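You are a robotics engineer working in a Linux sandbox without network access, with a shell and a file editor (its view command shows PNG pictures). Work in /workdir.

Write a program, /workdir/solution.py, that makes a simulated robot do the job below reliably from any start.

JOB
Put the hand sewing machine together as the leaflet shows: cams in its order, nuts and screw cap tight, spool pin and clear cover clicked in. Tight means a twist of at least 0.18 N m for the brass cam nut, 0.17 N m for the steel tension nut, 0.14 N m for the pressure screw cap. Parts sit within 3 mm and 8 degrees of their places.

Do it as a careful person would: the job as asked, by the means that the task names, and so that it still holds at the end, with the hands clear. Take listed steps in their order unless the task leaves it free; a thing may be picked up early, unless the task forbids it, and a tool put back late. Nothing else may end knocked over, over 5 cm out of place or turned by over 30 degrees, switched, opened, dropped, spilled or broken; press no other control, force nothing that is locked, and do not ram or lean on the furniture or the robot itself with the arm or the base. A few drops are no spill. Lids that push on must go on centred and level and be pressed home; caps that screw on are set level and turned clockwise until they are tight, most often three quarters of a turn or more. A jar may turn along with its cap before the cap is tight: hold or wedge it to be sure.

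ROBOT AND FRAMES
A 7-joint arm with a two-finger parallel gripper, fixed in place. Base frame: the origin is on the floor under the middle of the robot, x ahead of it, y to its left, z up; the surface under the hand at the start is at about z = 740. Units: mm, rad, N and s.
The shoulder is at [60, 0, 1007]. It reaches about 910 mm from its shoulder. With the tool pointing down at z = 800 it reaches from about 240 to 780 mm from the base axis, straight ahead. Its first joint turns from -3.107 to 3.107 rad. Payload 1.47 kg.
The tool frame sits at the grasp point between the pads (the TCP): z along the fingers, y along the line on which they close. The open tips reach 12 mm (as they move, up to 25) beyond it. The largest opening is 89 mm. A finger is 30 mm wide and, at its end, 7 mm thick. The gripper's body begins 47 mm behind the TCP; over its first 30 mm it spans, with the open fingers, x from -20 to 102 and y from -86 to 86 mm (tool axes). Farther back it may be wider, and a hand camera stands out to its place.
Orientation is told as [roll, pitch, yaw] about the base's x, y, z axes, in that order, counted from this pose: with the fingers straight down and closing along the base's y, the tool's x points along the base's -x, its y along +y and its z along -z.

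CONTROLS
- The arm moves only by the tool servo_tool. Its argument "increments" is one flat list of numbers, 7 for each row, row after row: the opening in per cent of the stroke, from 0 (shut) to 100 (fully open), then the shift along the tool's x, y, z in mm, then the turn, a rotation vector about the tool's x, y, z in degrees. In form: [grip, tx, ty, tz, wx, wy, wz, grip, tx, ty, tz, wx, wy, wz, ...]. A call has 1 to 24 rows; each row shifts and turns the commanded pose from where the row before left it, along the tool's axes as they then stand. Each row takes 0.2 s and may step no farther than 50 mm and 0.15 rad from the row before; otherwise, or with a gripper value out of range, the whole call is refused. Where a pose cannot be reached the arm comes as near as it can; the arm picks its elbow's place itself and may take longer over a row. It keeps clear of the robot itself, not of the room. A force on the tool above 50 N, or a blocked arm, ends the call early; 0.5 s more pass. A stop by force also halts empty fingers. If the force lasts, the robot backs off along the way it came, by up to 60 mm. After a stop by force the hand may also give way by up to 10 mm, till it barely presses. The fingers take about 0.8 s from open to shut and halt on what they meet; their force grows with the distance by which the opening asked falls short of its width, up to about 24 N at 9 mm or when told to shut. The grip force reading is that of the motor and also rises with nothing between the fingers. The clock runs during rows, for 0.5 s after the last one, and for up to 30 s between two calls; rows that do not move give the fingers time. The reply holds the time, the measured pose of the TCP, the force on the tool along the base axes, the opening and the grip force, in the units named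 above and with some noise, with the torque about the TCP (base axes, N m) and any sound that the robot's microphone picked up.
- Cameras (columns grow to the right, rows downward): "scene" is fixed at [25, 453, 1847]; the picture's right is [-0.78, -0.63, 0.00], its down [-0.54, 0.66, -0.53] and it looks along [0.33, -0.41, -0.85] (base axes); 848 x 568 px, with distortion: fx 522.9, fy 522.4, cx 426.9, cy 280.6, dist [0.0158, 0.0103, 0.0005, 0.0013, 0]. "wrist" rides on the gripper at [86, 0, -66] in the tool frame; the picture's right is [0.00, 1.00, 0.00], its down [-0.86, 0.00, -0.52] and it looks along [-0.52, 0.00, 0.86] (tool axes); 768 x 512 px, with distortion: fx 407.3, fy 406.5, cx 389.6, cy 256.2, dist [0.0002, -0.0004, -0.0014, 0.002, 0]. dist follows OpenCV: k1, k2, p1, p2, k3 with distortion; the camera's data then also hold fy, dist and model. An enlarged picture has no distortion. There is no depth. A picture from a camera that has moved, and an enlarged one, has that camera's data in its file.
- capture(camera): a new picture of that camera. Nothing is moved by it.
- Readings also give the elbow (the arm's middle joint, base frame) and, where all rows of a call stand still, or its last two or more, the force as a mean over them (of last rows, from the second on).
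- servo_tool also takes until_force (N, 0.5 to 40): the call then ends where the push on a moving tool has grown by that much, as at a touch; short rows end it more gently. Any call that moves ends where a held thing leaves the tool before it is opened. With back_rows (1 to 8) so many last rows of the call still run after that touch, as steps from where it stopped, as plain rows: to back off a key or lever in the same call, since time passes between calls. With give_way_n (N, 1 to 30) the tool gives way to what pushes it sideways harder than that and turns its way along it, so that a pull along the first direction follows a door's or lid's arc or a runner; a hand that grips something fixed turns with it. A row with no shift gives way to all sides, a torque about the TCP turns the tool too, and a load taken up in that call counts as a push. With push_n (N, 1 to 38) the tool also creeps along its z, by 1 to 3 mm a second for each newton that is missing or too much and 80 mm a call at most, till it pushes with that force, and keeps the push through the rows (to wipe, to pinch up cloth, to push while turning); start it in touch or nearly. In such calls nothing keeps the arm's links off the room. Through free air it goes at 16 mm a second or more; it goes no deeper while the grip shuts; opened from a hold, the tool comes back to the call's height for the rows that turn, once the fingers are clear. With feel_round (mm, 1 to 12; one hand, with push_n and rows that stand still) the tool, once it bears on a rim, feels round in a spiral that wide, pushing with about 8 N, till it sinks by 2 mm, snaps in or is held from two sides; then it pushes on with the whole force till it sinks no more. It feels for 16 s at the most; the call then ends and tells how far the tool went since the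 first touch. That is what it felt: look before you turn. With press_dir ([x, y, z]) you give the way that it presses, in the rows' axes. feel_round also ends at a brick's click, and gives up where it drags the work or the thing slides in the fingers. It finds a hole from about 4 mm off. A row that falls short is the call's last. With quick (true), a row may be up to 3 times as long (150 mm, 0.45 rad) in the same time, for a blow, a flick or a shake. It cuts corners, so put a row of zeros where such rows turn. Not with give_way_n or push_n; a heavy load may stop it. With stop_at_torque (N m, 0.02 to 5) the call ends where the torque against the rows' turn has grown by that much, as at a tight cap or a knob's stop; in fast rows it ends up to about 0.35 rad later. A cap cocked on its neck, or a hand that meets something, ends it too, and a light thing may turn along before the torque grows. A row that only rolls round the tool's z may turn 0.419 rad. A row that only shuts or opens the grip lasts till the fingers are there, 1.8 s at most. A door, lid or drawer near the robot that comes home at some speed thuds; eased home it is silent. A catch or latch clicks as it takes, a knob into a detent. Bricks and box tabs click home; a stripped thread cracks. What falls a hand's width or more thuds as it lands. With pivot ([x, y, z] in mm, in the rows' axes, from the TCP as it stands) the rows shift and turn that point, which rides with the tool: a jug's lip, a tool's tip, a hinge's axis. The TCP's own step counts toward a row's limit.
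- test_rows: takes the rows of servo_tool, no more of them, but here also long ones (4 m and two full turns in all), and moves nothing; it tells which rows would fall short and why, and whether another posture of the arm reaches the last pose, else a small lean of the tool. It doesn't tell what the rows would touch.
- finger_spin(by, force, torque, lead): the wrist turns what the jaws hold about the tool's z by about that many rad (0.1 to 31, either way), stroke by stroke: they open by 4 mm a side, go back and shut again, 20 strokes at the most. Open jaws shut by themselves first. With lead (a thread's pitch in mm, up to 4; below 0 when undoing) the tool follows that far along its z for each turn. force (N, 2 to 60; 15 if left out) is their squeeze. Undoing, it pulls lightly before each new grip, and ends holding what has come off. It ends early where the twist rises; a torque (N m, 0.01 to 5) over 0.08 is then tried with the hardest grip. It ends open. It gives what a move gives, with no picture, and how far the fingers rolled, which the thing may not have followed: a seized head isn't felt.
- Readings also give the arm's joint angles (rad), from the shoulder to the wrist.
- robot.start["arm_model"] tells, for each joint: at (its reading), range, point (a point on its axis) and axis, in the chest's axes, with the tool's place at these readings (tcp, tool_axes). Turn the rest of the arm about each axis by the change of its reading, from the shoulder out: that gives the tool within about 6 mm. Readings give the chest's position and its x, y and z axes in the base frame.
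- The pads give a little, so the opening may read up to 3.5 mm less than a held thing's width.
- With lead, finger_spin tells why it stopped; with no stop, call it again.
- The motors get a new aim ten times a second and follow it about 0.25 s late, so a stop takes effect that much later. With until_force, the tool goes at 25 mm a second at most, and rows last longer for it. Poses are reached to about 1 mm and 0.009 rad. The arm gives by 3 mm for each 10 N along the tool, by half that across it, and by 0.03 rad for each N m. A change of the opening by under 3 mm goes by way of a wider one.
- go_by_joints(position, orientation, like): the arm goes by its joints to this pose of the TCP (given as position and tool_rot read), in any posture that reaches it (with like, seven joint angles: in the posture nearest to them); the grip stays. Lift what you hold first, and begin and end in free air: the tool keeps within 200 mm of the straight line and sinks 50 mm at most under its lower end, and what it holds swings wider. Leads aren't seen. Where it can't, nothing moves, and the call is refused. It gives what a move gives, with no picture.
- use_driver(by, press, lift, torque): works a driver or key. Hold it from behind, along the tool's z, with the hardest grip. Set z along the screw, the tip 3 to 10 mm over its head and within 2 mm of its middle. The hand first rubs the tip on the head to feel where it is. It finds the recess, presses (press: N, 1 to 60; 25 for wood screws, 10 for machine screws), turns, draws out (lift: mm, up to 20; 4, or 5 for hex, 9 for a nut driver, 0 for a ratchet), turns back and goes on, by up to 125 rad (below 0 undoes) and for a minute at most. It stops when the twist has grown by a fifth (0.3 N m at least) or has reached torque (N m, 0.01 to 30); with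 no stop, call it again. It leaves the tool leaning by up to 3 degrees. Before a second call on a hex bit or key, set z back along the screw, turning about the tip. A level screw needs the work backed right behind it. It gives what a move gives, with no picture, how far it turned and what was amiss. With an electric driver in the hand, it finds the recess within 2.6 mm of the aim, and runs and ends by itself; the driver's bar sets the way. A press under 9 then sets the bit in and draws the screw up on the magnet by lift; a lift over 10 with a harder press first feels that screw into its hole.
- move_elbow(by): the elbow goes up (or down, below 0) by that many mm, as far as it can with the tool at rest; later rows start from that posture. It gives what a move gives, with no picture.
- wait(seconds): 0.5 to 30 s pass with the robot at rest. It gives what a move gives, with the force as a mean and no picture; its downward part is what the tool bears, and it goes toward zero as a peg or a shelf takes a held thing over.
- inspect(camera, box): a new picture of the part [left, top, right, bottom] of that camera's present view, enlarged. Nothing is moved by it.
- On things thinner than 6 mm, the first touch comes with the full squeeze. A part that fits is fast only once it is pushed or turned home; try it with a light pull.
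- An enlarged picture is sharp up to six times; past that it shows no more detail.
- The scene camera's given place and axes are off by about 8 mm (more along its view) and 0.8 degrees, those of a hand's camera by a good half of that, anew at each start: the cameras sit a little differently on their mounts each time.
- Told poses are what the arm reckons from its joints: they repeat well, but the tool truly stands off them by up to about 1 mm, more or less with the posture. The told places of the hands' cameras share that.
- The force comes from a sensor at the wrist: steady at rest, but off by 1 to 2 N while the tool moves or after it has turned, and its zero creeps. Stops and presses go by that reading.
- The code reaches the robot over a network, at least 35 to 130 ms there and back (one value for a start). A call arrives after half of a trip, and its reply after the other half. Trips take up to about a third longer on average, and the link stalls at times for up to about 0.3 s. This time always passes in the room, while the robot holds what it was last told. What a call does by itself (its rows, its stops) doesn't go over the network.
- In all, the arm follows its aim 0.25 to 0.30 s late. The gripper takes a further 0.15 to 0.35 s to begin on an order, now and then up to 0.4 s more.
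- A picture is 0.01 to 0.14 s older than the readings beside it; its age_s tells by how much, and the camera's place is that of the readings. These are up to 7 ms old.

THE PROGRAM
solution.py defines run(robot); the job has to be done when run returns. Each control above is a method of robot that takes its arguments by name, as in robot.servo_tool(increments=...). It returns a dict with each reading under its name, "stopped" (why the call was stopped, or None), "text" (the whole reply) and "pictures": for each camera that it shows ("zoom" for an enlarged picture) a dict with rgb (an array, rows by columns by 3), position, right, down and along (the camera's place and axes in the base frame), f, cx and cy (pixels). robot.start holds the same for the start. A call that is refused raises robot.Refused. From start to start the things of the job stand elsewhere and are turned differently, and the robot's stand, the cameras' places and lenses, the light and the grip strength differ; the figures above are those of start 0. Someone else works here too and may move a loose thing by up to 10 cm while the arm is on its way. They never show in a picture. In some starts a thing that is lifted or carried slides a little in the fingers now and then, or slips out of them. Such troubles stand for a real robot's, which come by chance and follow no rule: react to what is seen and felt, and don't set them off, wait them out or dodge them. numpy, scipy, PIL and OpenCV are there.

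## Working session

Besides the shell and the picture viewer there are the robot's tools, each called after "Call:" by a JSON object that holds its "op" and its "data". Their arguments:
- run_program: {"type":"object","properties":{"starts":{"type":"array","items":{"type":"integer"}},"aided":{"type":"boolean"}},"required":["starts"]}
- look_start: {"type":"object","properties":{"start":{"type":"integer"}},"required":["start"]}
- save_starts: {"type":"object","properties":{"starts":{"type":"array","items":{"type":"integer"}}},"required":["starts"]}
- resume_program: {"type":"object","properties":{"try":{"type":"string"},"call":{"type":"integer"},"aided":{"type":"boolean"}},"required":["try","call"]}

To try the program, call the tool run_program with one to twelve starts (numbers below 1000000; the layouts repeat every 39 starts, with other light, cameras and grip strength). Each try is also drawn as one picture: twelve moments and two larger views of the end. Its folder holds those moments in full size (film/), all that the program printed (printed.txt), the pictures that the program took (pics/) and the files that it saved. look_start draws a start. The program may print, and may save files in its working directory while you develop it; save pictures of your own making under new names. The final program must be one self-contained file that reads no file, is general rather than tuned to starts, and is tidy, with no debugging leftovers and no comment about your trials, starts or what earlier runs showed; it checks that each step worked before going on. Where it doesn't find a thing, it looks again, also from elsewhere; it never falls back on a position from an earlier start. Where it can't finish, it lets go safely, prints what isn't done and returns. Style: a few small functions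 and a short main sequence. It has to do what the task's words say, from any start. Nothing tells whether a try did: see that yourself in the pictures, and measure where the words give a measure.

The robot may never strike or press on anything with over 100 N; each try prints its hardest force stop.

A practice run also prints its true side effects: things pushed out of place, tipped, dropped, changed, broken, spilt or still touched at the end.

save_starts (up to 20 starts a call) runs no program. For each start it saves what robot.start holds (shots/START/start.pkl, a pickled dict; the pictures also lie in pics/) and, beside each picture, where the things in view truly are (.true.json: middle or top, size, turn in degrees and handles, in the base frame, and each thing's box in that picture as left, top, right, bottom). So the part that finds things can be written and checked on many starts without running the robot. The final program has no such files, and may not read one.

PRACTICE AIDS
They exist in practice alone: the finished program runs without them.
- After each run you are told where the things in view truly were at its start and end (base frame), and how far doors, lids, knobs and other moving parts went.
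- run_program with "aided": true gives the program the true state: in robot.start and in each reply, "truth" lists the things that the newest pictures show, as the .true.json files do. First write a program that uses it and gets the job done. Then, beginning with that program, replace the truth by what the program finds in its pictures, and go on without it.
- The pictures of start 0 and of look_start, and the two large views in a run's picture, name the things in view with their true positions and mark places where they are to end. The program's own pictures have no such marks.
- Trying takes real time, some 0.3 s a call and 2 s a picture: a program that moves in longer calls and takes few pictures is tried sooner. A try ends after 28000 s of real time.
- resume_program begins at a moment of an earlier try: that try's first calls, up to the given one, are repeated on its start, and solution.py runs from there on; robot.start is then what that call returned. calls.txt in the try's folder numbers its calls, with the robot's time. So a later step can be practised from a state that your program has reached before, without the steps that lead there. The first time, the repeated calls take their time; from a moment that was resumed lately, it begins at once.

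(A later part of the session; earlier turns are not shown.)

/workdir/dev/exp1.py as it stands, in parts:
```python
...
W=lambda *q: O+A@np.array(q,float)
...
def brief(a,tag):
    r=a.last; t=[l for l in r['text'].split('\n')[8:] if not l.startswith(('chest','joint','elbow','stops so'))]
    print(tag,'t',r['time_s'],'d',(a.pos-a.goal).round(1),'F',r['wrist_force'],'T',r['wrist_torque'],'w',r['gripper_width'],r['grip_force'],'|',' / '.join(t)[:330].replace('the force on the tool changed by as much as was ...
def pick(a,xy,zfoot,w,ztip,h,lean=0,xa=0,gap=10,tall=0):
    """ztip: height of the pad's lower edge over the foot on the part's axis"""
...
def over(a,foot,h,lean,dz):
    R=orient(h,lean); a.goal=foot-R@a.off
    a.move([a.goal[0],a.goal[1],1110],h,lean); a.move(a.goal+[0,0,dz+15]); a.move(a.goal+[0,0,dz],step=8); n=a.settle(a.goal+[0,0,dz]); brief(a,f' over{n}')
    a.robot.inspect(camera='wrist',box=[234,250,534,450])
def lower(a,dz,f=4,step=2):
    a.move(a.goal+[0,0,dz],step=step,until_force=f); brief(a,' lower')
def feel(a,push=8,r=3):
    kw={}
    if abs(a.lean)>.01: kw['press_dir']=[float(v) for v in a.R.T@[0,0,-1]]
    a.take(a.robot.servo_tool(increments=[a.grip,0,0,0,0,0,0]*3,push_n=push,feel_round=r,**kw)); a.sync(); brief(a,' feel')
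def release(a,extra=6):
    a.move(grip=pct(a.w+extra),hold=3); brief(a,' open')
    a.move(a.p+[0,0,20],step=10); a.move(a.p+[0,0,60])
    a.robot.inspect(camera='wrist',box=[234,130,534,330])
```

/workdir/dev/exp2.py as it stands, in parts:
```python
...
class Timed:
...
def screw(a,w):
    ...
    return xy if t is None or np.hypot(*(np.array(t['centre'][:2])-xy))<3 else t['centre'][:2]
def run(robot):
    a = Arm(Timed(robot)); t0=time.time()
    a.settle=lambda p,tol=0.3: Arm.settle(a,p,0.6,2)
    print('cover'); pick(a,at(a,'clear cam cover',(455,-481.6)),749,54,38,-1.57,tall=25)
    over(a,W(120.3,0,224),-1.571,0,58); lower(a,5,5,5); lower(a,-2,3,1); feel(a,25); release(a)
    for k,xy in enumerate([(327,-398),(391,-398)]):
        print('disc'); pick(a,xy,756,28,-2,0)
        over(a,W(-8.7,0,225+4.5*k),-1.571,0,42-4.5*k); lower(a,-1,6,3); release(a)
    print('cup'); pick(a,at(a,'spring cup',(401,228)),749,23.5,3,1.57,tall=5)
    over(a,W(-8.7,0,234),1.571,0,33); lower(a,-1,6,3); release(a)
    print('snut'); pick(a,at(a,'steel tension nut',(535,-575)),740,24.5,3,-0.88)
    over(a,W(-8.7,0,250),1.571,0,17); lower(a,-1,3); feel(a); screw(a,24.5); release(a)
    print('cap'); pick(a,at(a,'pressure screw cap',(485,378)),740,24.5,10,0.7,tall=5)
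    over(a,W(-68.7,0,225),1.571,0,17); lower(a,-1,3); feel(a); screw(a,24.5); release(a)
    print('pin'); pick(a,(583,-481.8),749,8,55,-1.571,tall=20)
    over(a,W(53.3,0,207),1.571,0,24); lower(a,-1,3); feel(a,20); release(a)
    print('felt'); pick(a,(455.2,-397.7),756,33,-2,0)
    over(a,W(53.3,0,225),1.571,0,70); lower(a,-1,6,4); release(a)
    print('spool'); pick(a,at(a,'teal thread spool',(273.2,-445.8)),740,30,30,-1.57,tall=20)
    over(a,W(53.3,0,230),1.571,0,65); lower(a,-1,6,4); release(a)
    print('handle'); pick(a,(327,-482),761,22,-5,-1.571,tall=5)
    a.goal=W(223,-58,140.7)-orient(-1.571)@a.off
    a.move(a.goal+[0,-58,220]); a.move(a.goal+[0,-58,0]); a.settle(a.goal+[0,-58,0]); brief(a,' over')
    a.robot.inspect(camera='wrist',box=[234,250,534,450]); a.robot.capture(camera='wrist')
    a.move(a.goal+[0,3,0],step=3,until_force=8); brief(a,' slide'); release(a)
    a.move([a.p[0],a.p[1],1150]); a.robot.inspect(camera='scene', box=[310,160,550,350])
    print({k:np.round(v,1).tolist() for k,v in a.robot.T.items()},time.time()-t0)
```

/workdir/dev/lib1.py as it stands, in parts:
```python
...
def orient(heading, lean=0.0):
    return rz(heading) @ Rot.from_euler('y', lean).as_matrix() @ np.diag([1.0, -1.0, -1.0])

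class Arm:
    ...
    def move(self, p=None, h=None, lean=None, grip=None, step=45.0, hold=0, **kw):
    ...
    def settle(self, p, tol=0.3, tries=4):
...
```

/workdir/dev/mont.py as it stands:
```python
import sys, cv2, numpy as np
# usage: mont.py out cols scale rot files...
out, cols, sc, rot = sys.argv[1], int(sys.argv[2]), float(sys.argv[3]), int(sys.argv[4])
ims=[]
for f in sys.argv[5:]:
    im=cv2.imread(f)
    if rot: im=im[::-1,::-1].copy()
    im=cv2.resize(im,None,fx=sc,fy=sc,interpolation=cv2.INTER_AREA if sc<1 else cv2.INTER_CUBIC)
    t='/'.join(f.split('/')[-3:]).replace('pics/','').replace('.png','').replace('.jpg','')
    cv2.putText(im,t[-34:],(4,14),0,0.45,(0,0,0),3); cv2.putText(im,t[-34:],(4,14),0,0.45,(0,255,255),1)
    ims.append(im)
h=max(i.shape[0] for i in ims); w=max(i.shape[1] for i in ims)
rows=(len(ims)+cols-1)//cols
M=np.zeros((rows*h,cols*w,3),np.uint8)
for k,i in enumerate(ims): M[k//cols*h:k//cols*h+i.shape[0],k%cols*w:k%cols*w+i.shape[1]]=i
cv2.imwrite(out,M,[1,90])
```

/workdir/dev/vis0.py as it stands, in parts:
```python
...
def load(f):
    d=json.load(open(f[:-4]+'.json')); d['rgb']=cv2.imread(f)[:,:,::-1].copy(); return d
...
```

```bash
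cd /workdir; cat dev/vis0.py; cat dev/m0.py; cat dev/t1.py
```

```text
import numpy as np, cv2, json, glob
from scipy.spatial.transform import Rotation as Rot
from scipy.optimize import least_squares
def load(f):
    d=json.load(open(f[:-4]+'.json')); d['rgb']=cv2.imread(f)[:,:,::-1].copy(); return d
class Cam:
    def __init__(s,d,fix=np.zeros(6)):
        s.d=d; s.rgb=d['rgb']
        A=np.array([d['right'],d['down'],d['along']],float).T
        u,_,vt=np.linalg.svd(A); s.R0=u@vt; s.p0=np.array(d['position'],float)
        s.f=np.array([d['f'],d.get('fy',d['f'])]); s.c=np.array([d['cx'],d['cy']]); s.dist=np.array(d.get('dist',[0]*5),float)
        s.set(fix)
    def set(s,fix):
        s.p=s.p0+s.R0@fix[:3]; s.R=s.R0@Rot.from_rotvec(fix[3:6]).as_matrix(); s.k=1+(fix[6] if len(fix)>6 else 0); return s
    def px(s,P):
        Q=(np.asarray(P,float)-s.p)@s.R; x=Q[...,0]/Q[...,2]; y=Q[...,1]/Q[...,2]
        k1,k2,p1,p2,k3=s.dist; r=x*x+y*y; g=1+k1*r+k2*r*r
        return np.stack([x*g+2*p1*x*y+p2*(r+2*x*x), y*g+p1*(r+2*y*y)+2*p2*x*y],-1)*s.f*s.k+s.c
    def ray(s,uv):
        uv=np.asarray(uv,float); K=np.array([[s.f[0]*s.k,0,s.c[0]],[0,s.f[1]*s.k,s.c[1]],[0,0,1]])
        n=cv2.undistortPoints(uv.reshape(-1,1,2),K,s.dist).reshape(uv.shape)
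        return np.concatenate([n,np.ones(uv.shape[:-1]+(1,))],-1)@s.R.T
    def on(s,uv,z):
        d=s.ray(uv); return s.p+d*((z-s.p[2])/d[...,2])[...,None]
    def warp(s,P):
        m=s.px(P).astype(np.float32); return cv2.remap(s.rgb,m[...,0],m[...,1],cv2.INTER_CUBIC)
def diamonds(c,z=788):
    im=c.rgb.astype(np.float32); y=np.minimum(im[...,0],im[...,1])-im[...,2]
    y=cv2.GaussianBlur(y,(0,0),0.7)
    sc=c.f[0]/np.abs(c.p[2]-z); k=int(9*sc)|1
    y=cv2.morphologyEx(y,cv2.MORPH_TOPHAT,cv2.getStructuringElement(cv2.MORPH_ELLIPSE,(k,k)))
    n,lab,st,ce=cv2.connectedComponentsWithStats((y>28).astype(np.uint8))
    out=[]
    for i in range(1,n):
        x0,y0,w,h,a=st[i]
        if not(5*sc*sc<a<45*sc*sc) or max(w,h)>9*sc or x0<2 or y0<2 or x0+w>y.shape[1]-2 or y0+h>y.shape[0]-2: continue
        m=(lab[y0:y0+h,x0:x0+w]==i)*(y[y0:y0+h,x0:x0+w]-20); yy,xx=np.mgrid[y0:y0+h,x0:x0+w]
        out.append([(m*xx).sum()/m.sum(),(m*yy).sum()/m.sum()])
    return np.array(out).reshape(-1,2)
def tri(obs):
    A=np.zeros((3,3)); b=np.zeros(3)
    for c,uv in obs:
        d=c.ray(np.array(uv,float)); d/=np.linalg.norm(d); M=np.eye(3)-np.outer(d,d); A+=M; b+=M@c.p
    return np.linalg.solve(A,b)
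def edge_fit(cams,outline,x,reaches=(3,1.5,0.8,0.5),minc=4,verbose=False):
    """outline(x,cam)->list of (N,3) polylines"""
    from scipy.ndimage import map_coordinates
    x=np.array(x,float)
    for c in cams:
        if not hasattr(c,'sm'): c.sm=cv2.GaussianBlur(np.sqrt(c.rgb.astype(np.float32))*16,(0,0),1.0)
    for reach in reaches:
        obs=[]
        for c in cams:
            L=outline(x,c); P=np.concatenate(L); uv=c.px(P)
            t=np.concatenate([np.gradient(c.px(l),axis=0) for l in L]); n=t[:,::-1]*[1,-1]; n/=np.linalg.norm(n,axis=1)[:,None]+1e-9
            sc=c.f[0]/np.linalg.norm(P.mean(0)-c.p); s=np.arange(-int(reach*sc)-2,int(reach*sc)+2.1,0.5)
            g=(uv[:,None]+n[:,None]*s[None,:,None]).astype(np.float32)
            pr=cv2.remap(c.sm,g[...,0],g[...,1],cv2.INTER_CUBIC)
            G=np.linalg.norm(pr[:,2:]-pr[:,:-2],axis=2); s=s[1:-1]
            j=(G*np.exp(-0.5*(s/(reach*sc))**2))[:,1:-1].argmax(1)+1; i=np.arange(len(j))
            a,b,d=G[i,j-1],G[i,j],G[i,j+1]; off=s[j]+0.5*np.clip(0.5*(a-d)/np.minimum(a-2*b+d,-1e-6),-1,1)
            ok=(b>minc)&(uv[:,0]>5)&(uv[:,1]>5)&(uv[:,0]<c.rgb.shape[1]-5)&(uv[:,1]<c.rgb.shape[0]-5)
            obs.append((c,uv+n*off[:,None],n,ok/sc))
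        def res(x): return np.concatenate([((c.px(np.concatenate(outline(x,c)))-q)*n).sum(1)*w for c,q,n,w in obs])
        s=least_squares(res,x,loss='cauchy',f_scale=max(0.12,reach/6)); x=s.x
    r=s.fun[s.fun!=0]
    return x,np.median(np.abs(r)),len(r)
def draw(c,L,col=(0,255,0),im=None,z=1):
    im=cv2.resize(c.rgb,None,fx=z,fy=z,interpolation=cv2.INTER_CUBIC) if im is None else im
    for l in L:
        for q in (c.px(l)+0.5)*z-0.5: cv2.circle(im,(int(q[0]*16),int(q[1]*16)),12,col,-1,cv2.LINE_AA,4)
    return im
def crop(im,q,s):
    return cv2.getRectSubPix(im,(s,s),(float(q[0]),float(q[1])))
def sheet(ims,cols,out):
    h=max(i.shape[0] for i in ims); w=max(i.shape[1] for i in ims); rows=(len(ims)+cols-1)//cols
    M=np.zeros((rows*h,cols*w,3),np.uint8)
    for k,i in enumerate(ims): M[k//cols*h:k//cols*h+i.shape[0],k%cols*w:k%cols*w+i.shape[1]]=i
    cv2.imwrite(out,M[:,:,::-1],[1,90])
import sys; sys.path.insert(0,'dev')
from vis0 import *
np.set_printoptions(suppress=True,precision=2)
FIX=np.array([2.838,-3.472,-0.8,0.001,0.0092,0.001])
O=np.array([485.636,-66.155,740]); A=Rot.from_euler('z',-1.5706).as_matrix()
W=lambda q: O+np.asarray(q,float)@A.T
M=lambda p: (np.asarray(p)-O)@A
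Z={int(f[-12:-9]):Cam(load(f),FIX) for f in sorted(glob.glob('runs/005_start0/pics/*_zoom.png'))[:-1]}
def circ(u,v,z,r,n=60,a0=0,a1=2*np.pi):
    t=np.linspace(a0,a1,n); return W(np.stack([u+r*np.cos(t),v+r*np.sin(t),z+0*t],1))
def seg(a,b,n=15): return W(np.linspace(a,b,n))
def sq(u,v,z,h,e=0.85):
    return [seg([u-h*e,v+s*h,z],[u+h*e,v+s*h,z]) for s in(-1,1)]+[seg([u+s*h,v-h*e,z],[u+s*h,v+h*e,z]) for s in(-1,1)]
def sil(c,u,v,z0,z1,r,n=15):
    d=M(c.p)[:2]-[u,v]; D=np.linalg.norm(d); a=np.arctan2(d[1],d[0]); b=np.arccos(min(1,r/D))
    return [seg([u+r*np.cos(a+s*b),v+r*np.sin(a+s*b),z0],[u+r*np.cos(a+s*b),v+r*np.sin(a+s*b),z1],n) for s in(-1,1)]
if __name__=='__main__':
    for n,o in dict(stud=[(44,315,303),(40,318,338)],tens=[(44,632,312),(40,627,415)],hole=[(47,237,305),(42,238,312)],shaft=[(47,588,327),(42,578,468)],tip=[(72,492,258),(74,352,182)],base=[(72,327,258),(74,355,332)],
       tb=[(44,592,298),(40,592,303)], deck=[(47,543,303),(42,543,298)]).items():
        print(n,M(tri([(Z[k],(x,y)) for k,x,y in o])))
    print(M(Z[61].on(np.array([(163,1193-1029),(308,1193-1029),(304,1307-1029),(169,1307-1029)])/0.6,800.3)))
import sys; sys.path.insert(0,'dev')
from vis0 import *
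fs=sorted(glob.glob('runs/005_start0/pics/*_wrist.png'))[1:]+sorted(glob.glob('runs/005_start0/pics/*_zoom.png'))[:-1]
cams=[Cam(load(f)) for f in fs]; det=[diamonds(c) for c in cams]
def model(m):
    x,y,z,a,pitch,half=m
    u=np.tile((np.arange(24)-11.5)*pitch,2); v=np.repeat([-half,half],24)
    return np.stack([x+u*np.cos(a)-v*np.sin(a),y+u*np.sin(a)+v*np.cos(a),0*u+z],1)
x=np.r_[486,-53,801,-np.pi/2,13.2,66.2,0,0,0,0,0,0,0]; x[6]=(-59.4-x[1]); x[7]=0
use=[7]
for it,thr in enumerate([4,4,4,3,2,1.5,1.5]):
    P=model(x[:6]); pairs=[]
    for k,(c,d) in enumerate(zip(cams,det)):
        c.set(x[6:])
        if len(d)==0: continue
        if it==0 and k>11: continue
        Q=c.on(d,x[2]); D=np.linalg.norm(Q[:,None]-P[None],axis=2); j=D.argmin(1); ok=D.min(1)<(9 if it<2 else thr)
        pairs.append((c,d[ok],j[ok],k))
    def res(x):
        P=model(x[:6]); return np.concatenate([((c.set(x[6:]).px(P[j])-d)*407/c.f[0]).ravel() for c,d,j,k in pairs]+[[x[12]*(3000 if it<5 else 0)]])
    s=least_squares(res,x,loss='soft_l1',f_scale=0.3,x_scale=[1,1,1,.01,.1,1,1,1,1,.01,.01,.01,.01]); x=s.x
    print(np.round(x,4).tolist(),np.median(np.abs(s.fun)),len(s.fun))
P=model(x[:6])
for c,d,j,k in pairs:
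    if len(d): e=(c.set(x[6:]).px(P[j])-d)*407/c.f[0]; print(fs[k][-14:],len(d),np.median(e,0).round(2),e.std(0).round(2),c.d['age_s'])
np.save('dev/x0.npy',x)
```

View /workdir/start0/pics/000_scene.png

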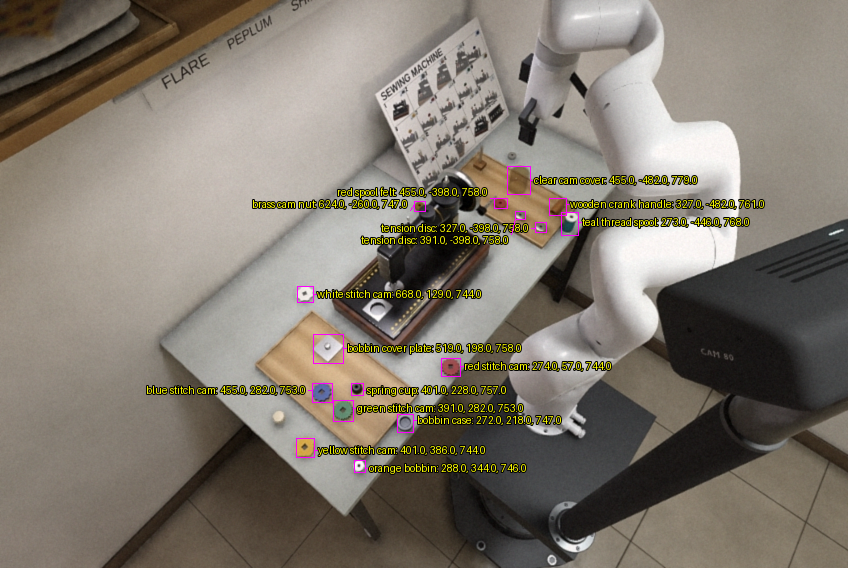

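```bash
cd /workdir; tail -20 runs/010_start0/calls.txt | cut -c1-200; cat runs/010_start39/printed.txt | cut -c1-220 | head -32; ls runs/010_start0 runs/010_start0/pics; python3 -c "
import json
d=json.load(open('shots/0/pics/000_scene.true.json'))
for t in (d if isinstance(d,list) else d.get('things',d)): print(t)
" | cut -c1-260
```

```text
58 101.5 s servo_tool
59 103.4 s servo_tool
60 104.7 s servo_tool
61 106.1 s servo_tool
62 107.8 s servo_tool
63 108.9 s servo_tool
64 110.9 s servo_tool
65 113.0 s servo_tool
66 114.1 s servo_tool
67 115.2 s servo_tool
68 115.3 s inspect
69 116.9 s servo_tool
70 118.6 s servo_tool
71 119.7 s servo_tool
72 120.8 s servo_tool
73 121.0 s inspect
74 121.8 s servo_tool
75 125.4 s servo_tool
76 127.4 s servo_tool
77 128.6 s servo_tool
cover
 down t 11.4 d [ 0.  -0.2 -0.2] F [0.3, -0.1, 0.1] T [0.01, 0.05, -0.01] w 64.1 0.1 | 
 shut t 13.5 d [ 0.3  0.1 -0.1] F [0.3, 0.0, -0.3] T [0.0, 0.04, 0.0] w 52.9 23.7 | 
 lifted t 17.4 d [ -0.3   0.1 299.9] F [0.1, -0.6, -0.2] T [0.09, 0.02, 0.0] w 52.9 23.8 | 
 over1 t 23.3 d [-0.4 -0.2 58. ] F [0.1, -0.1, -0.2] T [0.01, 0.02, -0.01] w 52.9 23.9 | 
 lower t 26.1 d [-0.2  0.8  5.3] F [-0.2, -0.3, -0.5] T [0.04, -0.03, 0.0] w 52.9 23.7 | 
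 lower t 28.1 d [-0.4  0.4  2.2] F [0.0, -0.2, 0.6] T [0.01, 0.05, 0.0] w 52.9 24.1 | stopped in row 7: touch
 feel t 30.2 d [-0.7  0.1  1.2] F [0.4, -0.5, -0.2] T [0.01, -0.01, 0.0] w 52.9 24.1 | the tool went since the first touch: [-0.5, -0.2, -0.9] / heard: snap / stopped in row 3: it sank and bears again, or is held from tw
 open t 32.0 d [-0.7  0.1  1.2] F [0.3, 0.1, -0.1] T [-0.02, 0.05, 0.0] w 60.1 0.0 | 
disc
 down t 43.0 d [-0.3 -0.1  0.3] F [0.6, -0.3, -0.1] T [0.04, 0.09, 0.0] w 38.2 0.0 | 
 shut t 44.4 d [-0.3  0.   0.3] F [0.5, -0.1, 0.1] T [0.02, 0.08, 0.0] w 28.1 23.7 | 
 lifted t 47.4 d [ -0.5   0.  330.6] F [0.7, -0.3, -0.7] T [0.05, 0.11, 0.0] w 28.1 23.6 | 
 over1 t 56.0 d [ 0.5 -0.2 42. ] F [0.6, 0.1, -0.3] T [-0.02, 0.08, -0.01] w 28.1 24.1 | 
 lower t 57.5 d [ 0.6  0.2 37. ] F [-0.4, 0.2, 0.1] T [-0.01, -0.02, 0.01] w 28.1 24.0 | stopped in row 4: touch
 open t 59.5 d [ 0.6  0.1 37. ] F [-0.2, 0.1, 0.4] T [-0.02, -0.03, 0.0] w 33.8 0.1 | 
disc
 down t 70.6 d [-0.2  0.3 -0. ] F [-0.3, -0.3, 0.2] T [0.05, -0.05, 0.0] w 38.2 0.0 | 
 shut t 72.0 d [-0.1  0.3  0.2] F [0.0, 0.2, 0.1] T [-0.01, 0.0, 0.0] w 28.1 23.9 | 
 lifted t 75.1 d [ -0.5   0.8 331.6] F [-0.2, -0.1, -0.2] T [0.0, -0.03, 0.0] w 28.1 24.2 | 
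 over1 t 82.1 d [-0.6  0.3 37.5] F [0.2, 0.2, -0.1] T [-0.01, 0.02, -0.01] w 28.1 23.9 | 
 lower t 83.6 d [-0.   0.6 32.1] F [-0.5, 0.2, 0.1] T [0.0, -0.02, 0.01] w 28.1 23.5 | stopped in row 4: touch
 open t 85.4 d [-0.1 -0.6 31.9] F [0.2, 0.0, 0.0] T [0.0, 0.03, 0.0] w 33.8 0.0 | 
cup
 down t 100.1 d [-0.2 -0.8 -0.4] F [-0.2, -0.4, -0.2] T [0.04, -0.03, 0.0] w 33.8 0.0 | 
 shut t 101.7 d [-0.3 -0.4 -0.4] F [-0.1, 0.0, -0.4] T [0.0, -0.02, 0.0] w 23.8 24.0 | 
 lifted t 104.7 d [ -0.2  -0.1 332.8] F [-0.1, -0.1, -0.1] T [0.01, -0.02, 0.0] w 23.8 24.1 | 
 over1 t 110.8 d [ 0.2 -0.4 33.2] F [-0.2, 0.3, 0.1] T [-0.05, -0.04, -0.01] w 23.8 23.9 | 
 lower t 114.0 d [ 0.2 -0.2  0.3] F [-1.2, -0.1, 2.5] T [0.07, -0.02, 0.0] w 23.8 24.3 | 
 open t 115.8 d [ 0.1 -0.4 -0.3] F [0.1, -0.4, -0.2] T [0.05, 0.0, -0.01] w 29.9 0.1 | 
snut
Traceback (most recent call last):
runs/010_start0:
calls.txt
film
film.png
pics
printed.txt
solution.py

runs/010_start0/pics:
000_scene.json
000_scene.png
000_wrist.json
000_wrist.png
016_zoom.json
016_zoom.png
025_zoom.json
025_zoom.png
042_zoom.json
042_zoom.png
048_zoom.json
048_zoom.png
063_zoom.json
063_zoom.png
069_zoom.json
069_zoom.png
085_zoom.json
085_zoom.png
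091_zoom.json
091_zoom.png
{'name': 'bobbin case', 'centre': [272.0, 218.0, 747.0], 'size': [34.0, 34.0, 15.0], 'yaw': 106.0, 'tilt': 0, 'foot_top_z': [740.0, 755.0], 'box': [397, 414, 413, 432]}
{'name': 'orange bobbin', 'centre': [288.0, 344.0, 746.0], 'size': [21.0, 20.0, 12.0], 'yaw': 146.0, 'tilt': 0, 'foot_top_z': [740.0, 751.0], 'box': [354, 460, 365, 472]}
{'name': 'bobbin cover plate', 'centre': [519.0, 198.0, 758.0], 'size': [50.0, 50.0, 18.0], 'yaw': -90.0, 'tilt': 0, 'foot_top_z': [749.0, 767.0], 'box': [313, 334, 343, 363]}
{'name': 'blue stitch cam', 'centre': [455.0, 282.0, 753.0], 'size': [41.0, 41.0, 8.0], 'yaw': -90.0, 'tilt': 0, 'foot_top_z': [749.0, 757.0], 'box': [312, 383, 332, 402]}
{'name': 'yellow stitch cam', 'centre': [401.0, 386.0, 744.0], 'size': [41.0, 41.0, 8.0], 'yaw': 176.0, 'tilt': 0, 'foot_top_z': [740.0, 748.0], 'box': [296, 438, 314, 457]}
{'name': 'red stitch cam', 'centre': [274.0, 57.0, 744.0], 'size': [41.0, 41.0, 8.0], 'yaw': 40.0, 'tilt': 0, 'foot_top_z': [740.0, 748.0], 'box': [441, 358, 460, 376]}
{'name': 'white stitch cam', 'centre': [668.0, 129.0, 744.0], 'size': [41.0, 41.0, 8.0], 'yaw': -24.0, 'tilt': 0, 'foot_top_z': [740.0, 748.0], 'box': [297, 286, 313, 302]}
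{'name': 'green stitch cam', 'centre': [391.0, 282.0, 753.0], 'size': [41.0, 41.0, 8.0], 'yaw': -90.0, 'tilt': 0, 'foot_top_z': [749.0, 757.0], 'box': [333, 400, 353, 421]}
{'name': 'tension disc', 'centre': [327.0, -398.0, 758.0], 'size': [28.0, 27.0, 5.0], 'yaw': -90.0, 'tilt': 0, 'foot_top_z': [756.0, 761.0], 'box': [535, 222, 546, 232]}
{'name': 'tension disc', 'centre': [391.0, -398.0, 758.0], 'size': [28.0, 27.0, 5.0], 'yaw': -90.0, 'tilt': 0, 'foot_top_z': [756.0, 761.0], 'box': [515, 211, 525, 219]}
{'name': 'spring cup', 'centre': [401.0, 228.0, 757.0], 'size': [24.0, 23.0, 16.0], 'yaw': -7.0, 'tilt': 0, 'foot_top_z': [749.0, 765.0], 'box': [351, 383, 363, 395]}
{'name': 'red spool felt', 'centre': [455.0, -398.0, 758.0], 'size': [33.0, 31.0, 5.0], 'yaw': -90.0, 'tilt': 0, 'foot_top_z': [756.0, 761.0], 'box': [494, 198, 507, 208]}
{'name': 'teal thread spool', 'centre': [273.0, -446.0, 768.0], 'size': [30.0, 29.0, 56.0], 'yaw': 131.0, 'tilt': 0, 'foot_top_z': [740.0, 796.0], 'box': [561, 212, 578, 235]}
{'name': 'wooden crank handle', 'centre': [327.0, -482.0, 761.0], 'size': [23.0, 22.0, 50.0], 'yaw': 91.0, 'tilt': 90, 'foot_top_z': [749.0, 772.0], 'box': [549, 198, 566, 215]}
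{'name': 'brass cam nut', 'centre': [624.0, -260.0, 747.0], 'size': [28.0, 27.0, 13.0], 'yaw': 11.0, 'tilt': 0, 'foot_top_z': [740.0, 753.0], 'box': [414, 201, 425, 211]}
{'name': 'clear cam cover', 'centre': [455.0, -482.0, 779.0], 'size': [54.0, 53.0, 61.0], 'yaw': -90.0, 'tilt': 0, 'foot_top_z': [749.0, 810.0], 'box': [507, 166, 530, 194]}
```

```bash
cd /workdir; python3 - <<'E'
s=open('dev/exp2.py').read()
i=s.index('def run(robot):')
s=s[:i]+'''def run(robot):
    a = Arm(Timed(robot)); t0=time.time()
    a.settle=lambda p,tol=0.3: Arm.settle(a,p,0.6,2)
    print('snut'); pick(a,(535,-575),740,24.5,5,-0.88,-0.25,-3)
    a.goal=np.array([330,-260,740])-orient(-0.88,-0.25)@a.off; a.move(a.goal+[0,0,200]); a.move(a.goal+[0,0,10]); a.settle(a.goal+[0,0,10]); lower(a,-1,3); release(a)
    pick(a,(330,-260),740,24.5,3,-0.88)
    over(a,W(-8.7,0,250),0,0,17); lower(a,-1,3); feel(a); screw(a,24.5); release(a)
    print('cap'); pick(a,(485,378),740,24.5,10,0.7,tall=5)
    over(a,W(-68.7,0,225),1.571,0,17); lower(a,-1,3); feel(a); screw(a,24.5); release(a)
    print('pin'); pick(a,(583,-481.8),749,8,55,-1.2,tall=20)
    over(a,W(53.3,0,207),1.571,0,24); lower(a,-1,3); feel(a,20); release(a)
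    print('felt'); pick(a,(455.2,-397.7),756,33,-2,0)
    over(a,W(53.3,0,225),1.571,0,70); lower(a,-1,6,4); release(a)
    print('spool'); pick(a,(273.2,-445.8),740,30,30,-1.57,tall=20)
    over(a,W(53.3,0,230),1.571,0,65); lower(a,-1,6,4); release(a)
    print('handle'); pick(a,(327,-482),761,22,-5,-1.571,tall=5)
    a.goal=W(223,-58,140.7)-orient(-1.571)@a.off
    a.move(a.goal+[0,-58,220]); a.move(a.goal+[0,-58,0]); a.settle(a.goal+[0,-58,0]); brief(a,' over')
    a.robot.inspect(camera='wrist',box=[234,250,534,450]); a.robot.capture(camera='wrist')
    a.move(a.goal+[0,3,0],step=3,until_force=8); brief(a,' slide'); release(a)
    a.move([a.p[0],a.p[1],1150]); a.robot.inspect(camera='scene', box=[310,160,550,350])
    print({k:np.round(v,1).tolist() for k,v in a.robot.T.items()},time.time()-t0)
'''
open('dev/exp3.py','w').write(s)
E
cat dev/lib1.py dev/exp1.py dev/exp3.py > solution.py
python3 dev/mont.py v/a.jpg 4 0.5 0 runs/010_start0/pics/*_zoom.png
```

```text
(no output)
```

Call:
{"op": "resume_program", "data": {"try": "010_start0", "call": 73}}

```text
start 0: the program ran to its end; ended at 397 s after 176 calls; force stops 0; side effects: none; picture: runs/011_start0/film.png
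truly, at the start (base frame, mm): bobbin case middle [272.0, 218.0, 747.0], turned 106.0 degrees; orange bobbin middle [288.0, 344.0, 746.0], turned 146.0 degrees; bobbin cover plate middle [519.0, 198.0, 758.0], turned -90.0 degrees; blue stitch cam middle [455.0, 282.0, 753.0], turned -90.0 degrees; yellow stitch cam middle [401.0, 386.0, 744.0], turned 176.0 degrees; red stitch cam middle [274.0, 57.0, 744.0], turned 40.0 degrees; white stitch cam middle [668.0, 129.0, 744.0], turned -24.0 degrees; green stitch cam middle [391.0, 282.0, 753.0], turned -90.0 degrees; tension disc middle [327.0, -398.0, 758.0], turned -90.0 degrees; tension disc middle [391.0, -398.0, 758.0], turned -90.0 degrees; spring cup middle [401.0, 228.0, 757.0], turned -7.0 degrees; red spool felt middle [455.0, -398.0, 758.0], turned -90.0 degrees; teal thread spool middle [273.0, -446.0, 768.0], turned 131.0 degrees; wooden crank handle middle [327.0, -482.0, 761.0], turned 91.0 degrees; brass cam nut middle [624.0, -260.0, 747.0], turned 11.0 degrees; clear cam cover middle [455.0, -482.0, 779.0], turned -90.0 degrees
truly, at the end (base frame, mm): bobbin case middle [272.0, 218.0, 747.0], turned 106.0 degrees; orange bobbin middle [288.0, 344.0, 746.0], turned 146.0 degrees; bobbin cover plate middle [519.0, 198.0, 758.0], turned -90.0 degrees; blue stitch cam middle [455.0, 282.0, 753.0], turned -90.0 degrees; yellow stitch cam middle [401.0, 386.0, 744.0], turned 176.0 degrees; red stitch cam middle [274.0, 57.0, 744.0], turned 40.0 degrees; white stitch cam middle [668.0, 129.0, 744.0], turned -24.0 degrees; green stitch cam middle [391.0, 282.0, 753.0], turned -90.0 degrees; tension disc middle [485.0, -58.0, 967.0], turned 174.0 degrees; tension disc middle [486.0, -58.0, 972.0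], turned 180.0 degrees; spring cup middle [485.0, -58.0, 983.0], turned -10.0 degrees; red spool felt middle [548.0, -122.0, 802.0], turned -136.0 degrees; teal thread spool middle [764.0, -67.0, 754.0], turned 101.0 degrees; wooden crank handle middle [427.0, -288.0, 879.0], turned 180.0 degrees; brass cam nut middle [624.0, -260.0, 747.0], turned 11.0 degrees; clear cam cover middle [475.0, -194.0, 995.0], turned -92.0 degrees
.0] w 7.8 24.3 | out of reach, approached as far as the arm can: row 2 (row 2: the arm is stretched; short by 42.0 mm and 0.0 rad)
 over1 t 288.4 d [ 0.1  0.1 24.4] F [0.4, 2.0, 3.9] T [-0.29, -0.18, 0.06] w 7.8 23.6 | 
 lower t 291.6 d [-0.1 -0.8  6.2] F [-0.2, -0.2, -0.6] T [0.03, -0.04, 0.0] w 7.8 24.0 | stopped in row 12: touch
 feel t 296.4 d [ -1.3  -2.2 -37.9] F [-1.2, 0.8, 1.0] T [0.0, -0.11, 0.02] w 7.8 24.0 | the tool went since the first touch: [-1.3, -0.9, -42.2] / stopped in row 3: it sank and bears again, or is held from two sides; the commanded pose is now the measured one
 open t 298.7 d [ -1.   -2.1 -37.6] F [-1.2, -1.2, 2.3] T [0.03, 0.05, 0.03] w 14.4 0.4 | 
felt
 down t 310.7 d [ 0.3 -0.6  0.3] F [-0.1, 0.0, 0.2] T [0.01, -0.01, 0.01] w 43.3 0.0 | 
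 shut t 312.3 d [ 0.3 -0.5  0.3] F [0.1, 0.1, 0.1] T [-0.01, 0.01, 0.01] w 32.9 24.2 | 
 lifted t 315.6 d [ -1.3   0.  333. ] F [0.1, -0.5, 0.3] T [0.06, 0.02, 0.0] w 32.9 23.6 | 
 over1 t 321.7 d [ 0.5  0.  69.7] F [-1.7, 0.4, -1.2] T [-0.07, -0.24, 0.0] w 32.9 23.9 | 
 lower t 326.3 d [1.1 0.1 7.8] F [0.2, -0.1, 0.8] T [-0.04, 0.06, 0.0] w 32.9 23.8 | stopped in row 18: touch
 open t 327.9 d [0.1 0.  7.4] F [0.2, 0.3, -0.1] T [-0.05, 0.02, 0.0] w 38.9 0.1 | 
spool
 down t 342.9 d [ 0.  -0.1 -1.2] F [0.0, 0.3, 0.2] T [-0.04, 0.01, 0.0] w 40.0 0.0 | 
 shut t 344.3 d [ 0.   0.  -1.1] F [0.1, 0.2, 0.3] T [-0.01, 0.02, 0.0] w 29.2 23.6 | 
 lifted t 347.5 d [  1.2   1.1 314.1] F [-0.2, 0.2, -0.1] T [-0.02, -0.03, 0.01] w 29.2 23.8 | 
 over1 t 356.2 d [ 0.2 -0.3 65.2] F [0.0, 0.0, 0.0] T [0.02, 0.0, 0.0] w 29.2 24.5 | 
 lower t 360.3 d [0.6 0.1 8. ] F [0.0, -0.1, 0.7] T [-0.02, 0.02, 0.0] w 29.2 23.6 | stopped in row 17: touch
 open t 362.2 d [0.7 0.1 8. ] F [0.3, -0.1, -0.1] T [0.01, 0.04, 0.01] w 36.3 0.1 | 
handle
 down t 377.9 d [ 0.2  0.  -0.6] F [-0.2, 0.0, -0.5] T [0.01, -0.02, 0.0] w 32.6 0.1 | 
 shut t 379.6 d [ 0.3 -0.1 -0.3] F [0.2, -0.3, -0.1] T [0.04, 0.0, 0.0] w 21.8 23.5 | 
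 lifted t 382.9 d [ -1.8   0.8 329. ] F [-0.5, -0.2, -0.1] T [0.03, -0.08, 0.0] w 21.8 24.0 | 
 over t 386.0 d [ -0.  -57.5   0.1] F [-0.8, -0.1, -0.7] T [0.01, -0.11, 0.01] w 21.8 24.2 | 
 slide t 391.2 d [-0.5  1.4 -0.4] F [-1.7, -3.2, -0.7] T [-0.1, 0.01, 0.03] w 21.8 23.8 | 
 open t 393.1 d [-0.3  3.  -0.2] F [0.6, -0.2, -0.3] T [0.04, 0.1, 0.0] w 28.1 0.1 | 
{'servo_tool': [140.0, 231.0, 333.3], 'servo_tool_c': [21.0, 112.6, 63.7], 'inspect': [14.0, 18.8, 0.0], 'capture': [1.0, 1.0, 0.0]} 363.63338589668274
```

```bash
cd /workdir; cat runs/011*/printed.txt | cut -c1-330
```

```text
snut
 down t 133.3 d [ 0.3  0.5 -0.3] F [-0.2, 0.0, -0.1] T [-0.01, -0.04, 0.01] w 34.8 0.0 | 
 shut t 134.8 d [ 0.3  0.4 -0.1] F [0.0, 0.0, 0.5] T [-0.02, 0.0, 0.0] w 24.1 23.4 | 
 lifted t 137.9 d [ -0.7   1.3 210.8] F [-0.5, 0.4, -0.2] T [-0.06, -0.08, 0.0] w 24.1 23.8 | out of reach, approached as far as the arm can: row 5 (row 5: the arm is stretched; short by 41.0 mm and 0.0 rad)
 lower t 144.8 d [ 0.4 -0.3  0.2] F [-0.3, -0.7, 0.4] T [0.06, -0.04, 0.02] w 24.1 23.8 | stopped in row 6: touch
 open t 146.6 d [ 0.4 -0.2  0.2] F [0.3, -0.3, -0.2] T [0.05, 0.03, 0.01] w 30.0 0.0 | 
 down t 156.8 d [-0.3 -0.4 -0.3] F [-0.2, 0.3, 0.1] T [-0.04, -0.04, 0.0] w 34.8 0.1 | 
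 shut t 158.6 d [-0.3 -0.2 -0.1] F [0.0, 0.0, -0.1] T [0.0, -0.02, 0.0] w 24.4 23.7 | 
 lifted t 161.8 d [  0.1   0.2 341.9] F [0.1, -0.5, -0.3] T [0.08, 0.01, 0.0] w 24.4 23.7 | 
 over0 t 166.1 d [-0.5 -0.1 17.4] F [0.4, -0.5, -0.1] T [0.09, 0.06, 0.0] w 24.4 23.7 | 
 lower t 168.3 d [0.  0.  7.2] F [0.1, 0.5, 0.1] T [-0.07, 0.0, 0.01] w 24.1 23.7 | stopped in row 7: touch
 feel t 175.8 d [0.9 0.  6.6] F [-0.2, -0.2, 0.2] T [-0.11, 0.04, 0.01] w 23.7 23.5 | the tool went since the first touch: [0.7, 0.2, -0.5] / stopped in row 3: it sank and bears again, or is held from two sides; the commanded pose is now the measured one
  roll 2.68 t 178.6 d [-1.5 -0.5  6.4] F [-10.8, 1.9, -1.1] T [-0.42, -0.55, 0.02] w 23.7 23.7 | 
  roll 5.44 t 190.5 d [ 0.  -0.2  6.8] F [3.3, -3.2, 2.8] T [0.39, 0.51, -0.01] w 23.7 23.7 | stopped in row 11: the torque grew by the amount asked; the commanded pose is now the measured one
   5.478 0.02 ;   5.520 0.03 ;   5.556 0.03 ;   5.598 0.03 ;   5.640 0.03 ;   5.675 0.02 ;   5.715 0.03 ;   5.759 0.03 ;   5.794 0.02 ;   5.832 0.02 ;   5.872 0.03 ;   5.911 0.03 ;   5.953 0.02 ;   5.993 0.03 ;
 open t 204.5 d [ 0.  -0.3  6.8] F [3.4, -2.4, 2.1] T [0.36, 0.5, 0.0] w 30.7 0.0 | 
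cap
 down t 217.5 d [0.6 0.1 0.1] F [0.5, -0.1, 0.1] T [0.01, 0.07, 0.0] w 34.8 0.1 | 
 shut t 219.2 d [0.5 0.1 0.2] F [0.2, -0.1, 0.1] T [0.02, 0.03, 0.0] w 24.4 24.2 | 
 lifted t 222.3 d [ -0.1  -0.5 334.4] F [0.2, -0.2, -1.0] T [0.03, 0.03, -0.02] w 24.4 24.1 | 
 over1 t 229.5 d [-0.9 -0.1 16.5] F [-1.3, 1.3, -1.2] T [-0.19, -0.19, 0.0] w 24.4 23.5 | 
 lower t 231.4 d [-0.1 -0.6 10.2] F [-0.3, -0.8, 0.0] T [0.17, 0.04, 0.0] w 24.4 24.1 | stopped in row 6: touch
 feel t 233.8 d [-0.9 -0.4  3.7] F [-0.5, -0.3, 0.3] T [0.08, 0.0, 0.01] w 24.1 24.1 | the tool went since the first touch: [-0.6, 0.3, -6.2] / stopped in row 3: it sank and bears again, or is held from two sides; the commanded pose is now the measured one
  roll 4.13 t 238.4 d [-1.  -1.1  3.2] F [-4.3, -0.8, -3.7] T [-0.22, -0.42, 0.01] w 24.1 24.3 | 
  roll 5.53 t 247.8 d [-0.8 -0.6  3.4] F [3.5, -1.1, 1.8] T [0.18, 0.51, -0.01] w 24.4 23.2 | stopped in row 7: the torque grew by the amount asked; the commanded pose is now the measured one
   5.564 0.03 ;   5.606 0.03 ;   5.641 0.02 ;   5.678 0.03 ;   5.719 0.03 ;   5.761 0.03 ;   5.796 0.02 ;   5.838 0.03 ;   5.876 0.03 ;   5.918 0.03 ;   5.960 0.03 ;   5.999 0.03 ;   6.032 0.03 ;   6.074 0.03 ;
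 open t 261.5 d [-0.8 -0.7  3.3] F [4.4, -2.2, 2.7] T [0.33, 0.64, 0.01] w 30.7 0.0 | 
pin
 down t 275.8 d [-0.5 -0.1  1.1] F [-0.1, -0.1, 0.1] T [0.01, -0.01, -0.01] w 17.8 0.1 | 
 shut t 277.5 d [-0.6 -0.1  1. ] F [0.1, 0.2, 0.0] T [-0.03, 0.01, 0.0] w 7.8 24.2 | 
 lifted t 280.0 d [-1.5  0.8 72.3] F [0.3, -0.1, -0.3] T [0.01, 0.04, 0.0] w 7.8 24.3 | out of reach, approached as far as the arm can: row 2 (row 2: the arm is stretched; short by 42.0 mm and 0.0 rad)
 over1 t 288.4 d [ 0.1  0.1 24.4] F [0.4, 2.0, 3.9] T [-0.29, -0.18, 0.06] w 7.8 23.6 | 
 lower t 291.6 d [-0.1 -0.8  6.2] F [-0.2, -0.2, -0.6] T [0.03, -0.04, 0.0] w 7.8 24.0 | stopped in row 12: touch
 feel t 296.4 d [ -1.3  -2.2 -37.9] F [-1.2, 0.8, 1.0] T [0.0, -0.11, 0.02] w 7.8 24.0 | the tool went since the first touch: [-1.3, -0.9, -42.2] / stopped in row 3: it sank and bears again, or is held from two sides; the commanded pose is now the measured one
 open t 298.7 d [ -1.   -2.1 -37.6] F [-1.2, -1.2, 2.3] T [0.03, 0.05, 0.03] w 14.4 0.4 | 
felt
 down t 310.7 d [ 0.3 -0.6  0.3] F [-0.1, 0.0, 0.2] T [0.01, -0.01, 0.01] w 43.3 0.0 | 
 shut t 312.3 d [ 0.3 -0.5  0.3] F [0.1, 0.1, 0.1] T [-0.01, 0.01, 0.01] w 32.9 24.2 | 
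 lifted t 315.6 d [ -1.3   0.  333. ] F [0.1, -0.5, 0.3] T [0.06, 0.02, 0.0] w 32.9 23.6 | 
 over1 t 321.7 d [ 0.5  0.  69.7] F [-1.7, 0.4, -1.2] T [-0.07, -0.24, 0.0] w 32.9 23.9 | 
 lower t 326.3 d [1.1 0.1 7.8] F [0.2, -0.1, 0.8] T [-0.04, 0.06, 0.0] w 32.9 23.8 | stopped in row 18: touch
 open t 327.9 d [0.1 0.  7.4] F [0.2, 0.3, -0.1] T [-0.05, 0.02, 0.0] w 38.9 0.1 | 
spool
 down t 342.9 d [ 0.  -0.1 -1.2] F [0.0, 0.3, 0.2] T [-0.04, 0.01, 0.0] w 40.0 0.0 | 
 shut t 344.3 d [ 0.   0.  -1.1] F [0.1, 0.2, 0.3] T [-0.01, 0.02, 0.0] w 29.2 23.6 | 
 lifted t 347.5 d [  1.2   1.1 314.1] F [-0.2, 0.2, -0.1] T [-0.02, -0.03, 0.01] w 29.2 23.8 | 
 over1 t 356.2 d [ 0.2 -0.3 65.2] F [0.0, 0.0, 0.0] T [0.02, 0.0, 0.0] w 29.2 24.5 | 
 lower t 360.3 d [0.6 0.1 8. ] F [0.0, -0.1, 0.7] T [-0.02, 0.02, 0.0] w 29.2 23.6 | stopped in row 17: touch
 open t 362.2 d [0.7 0.1 8. ] F [0.3, -0.1, -0.1] T [0.01, 0.04, 0.01] w 36.3 0.1 | 
handle
 down t 377.9 d [ 0.2  0.  -0.6] F [-0.2, 0.0, -0.5] T [0.01, -0.02, 0.0] w 32.6 0.1 | 
 shut t 379.6 d [ 0.3 -0.1 -0.3] F [0.2, -0.3, -0.1] T [0.04, 0.0, 0.0] w 21.8 23.5 | 
 lifted t 382.9 d [ -1.8   0.8 329. ] F [-0.5, -0.2, -0.1] T [0.03, -0.08, 0.0] w 21.8 24.0 | 
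 over t 386.0 d [ -0.  -57.5   0.1] F [-0.8, -0.1, -0.7] T [0.01, -0.11, 0.01] w 21.8 24.2 | 
 slide t 391.2 d [-0.5  1.4 -0.4] F [-1.7, -3.2, -0.7] T [-0.1, 0.01, 0.03] w 21.8 23.8 | 
 open t 393.1 d [-0.3  3.  -0.2] F [0.6, -0.2, -0.3] T [0.04, 0.1, 0.0] w 28.1 0.1 | 
{'servo_tool': [140.0, 231.0, 333.3], 'servo_tool_c': [21.0, 112.6, 63.7], 'inspect': [14.0, 18.8, 0.0], 'capture': [1.0, 1.0, 0.0]} 363.63338589668274
```

View /workdir/runs/011_start0/film.png

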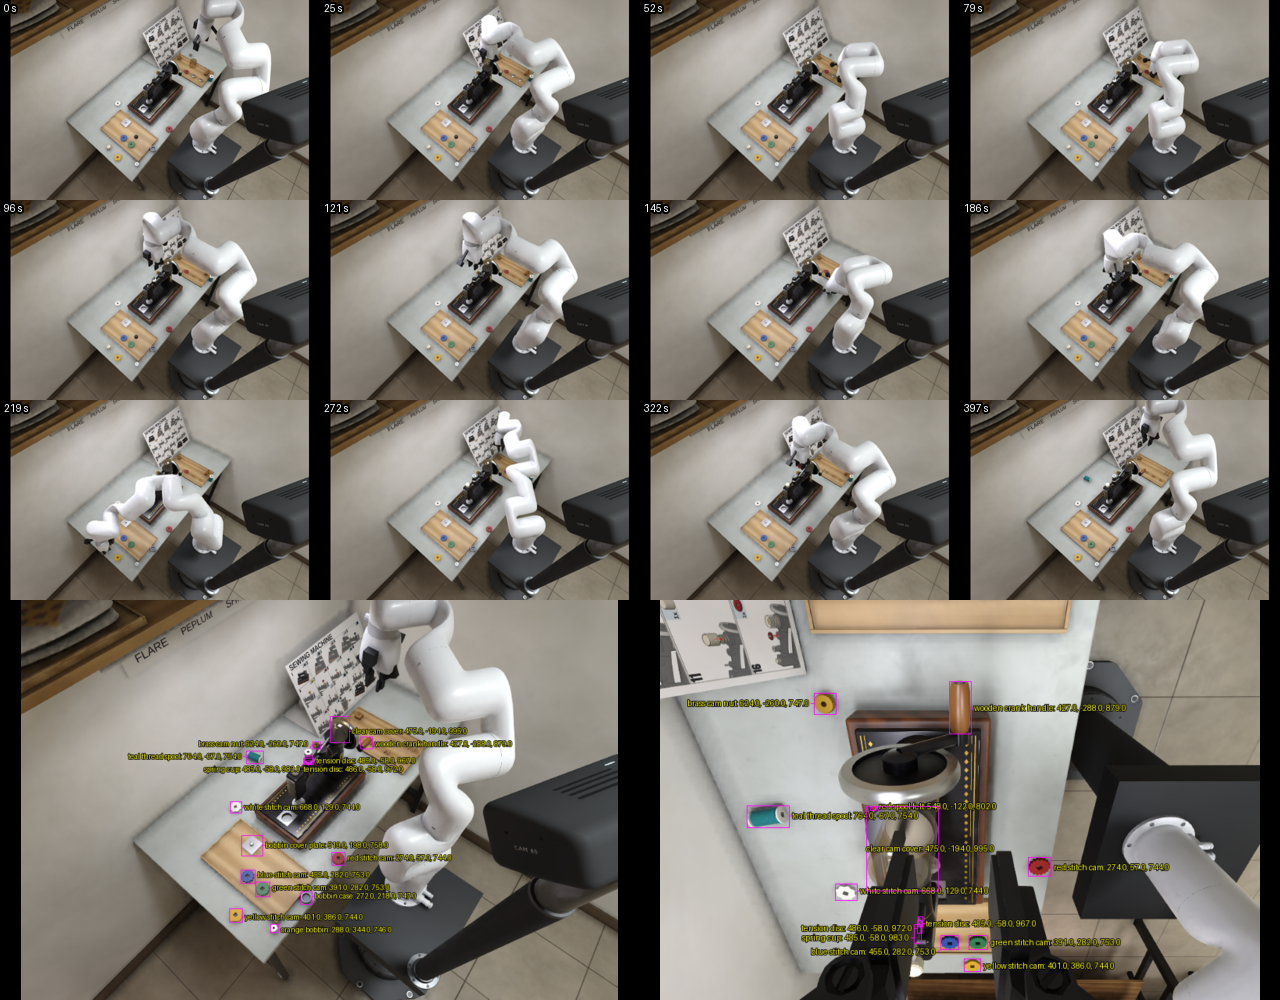

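```bash
cd /workdir; ls runs/011_start0/pics/*.png; python3 dev/mont.py v/a.jpg 4 0.55 0 runs/011_start0/pics/*_zoom.png
```

```text
runs/011_start0/pics/092_zoom.png
runs/011_start0/pics/111_zoom.png
runs/011_start0/pics/125_zoom.png
runs/011_start0/pics/154_zoom.png
runs/011_start0/pics/172_zoom.png
runs/011_start0/pics/201_zoom.png
runs/011_start0/pics/218_zoom.png
runs/011_start0/pics/224_zoom.png
runs/011_start0/pics/240_zoom.png
runs/011_start0/pics/245_zoom.png
runs/011_start0/pics/260_zoom.png
runs/011_start0/pics/266_zoom.png
runs/011_start0/pics/280_zoom.png
runs/011_start0/pics/281_wrist.png
runs/011_start0/pics/286_zoom.png
runs/011_start0/pics/288_zoom.png
```

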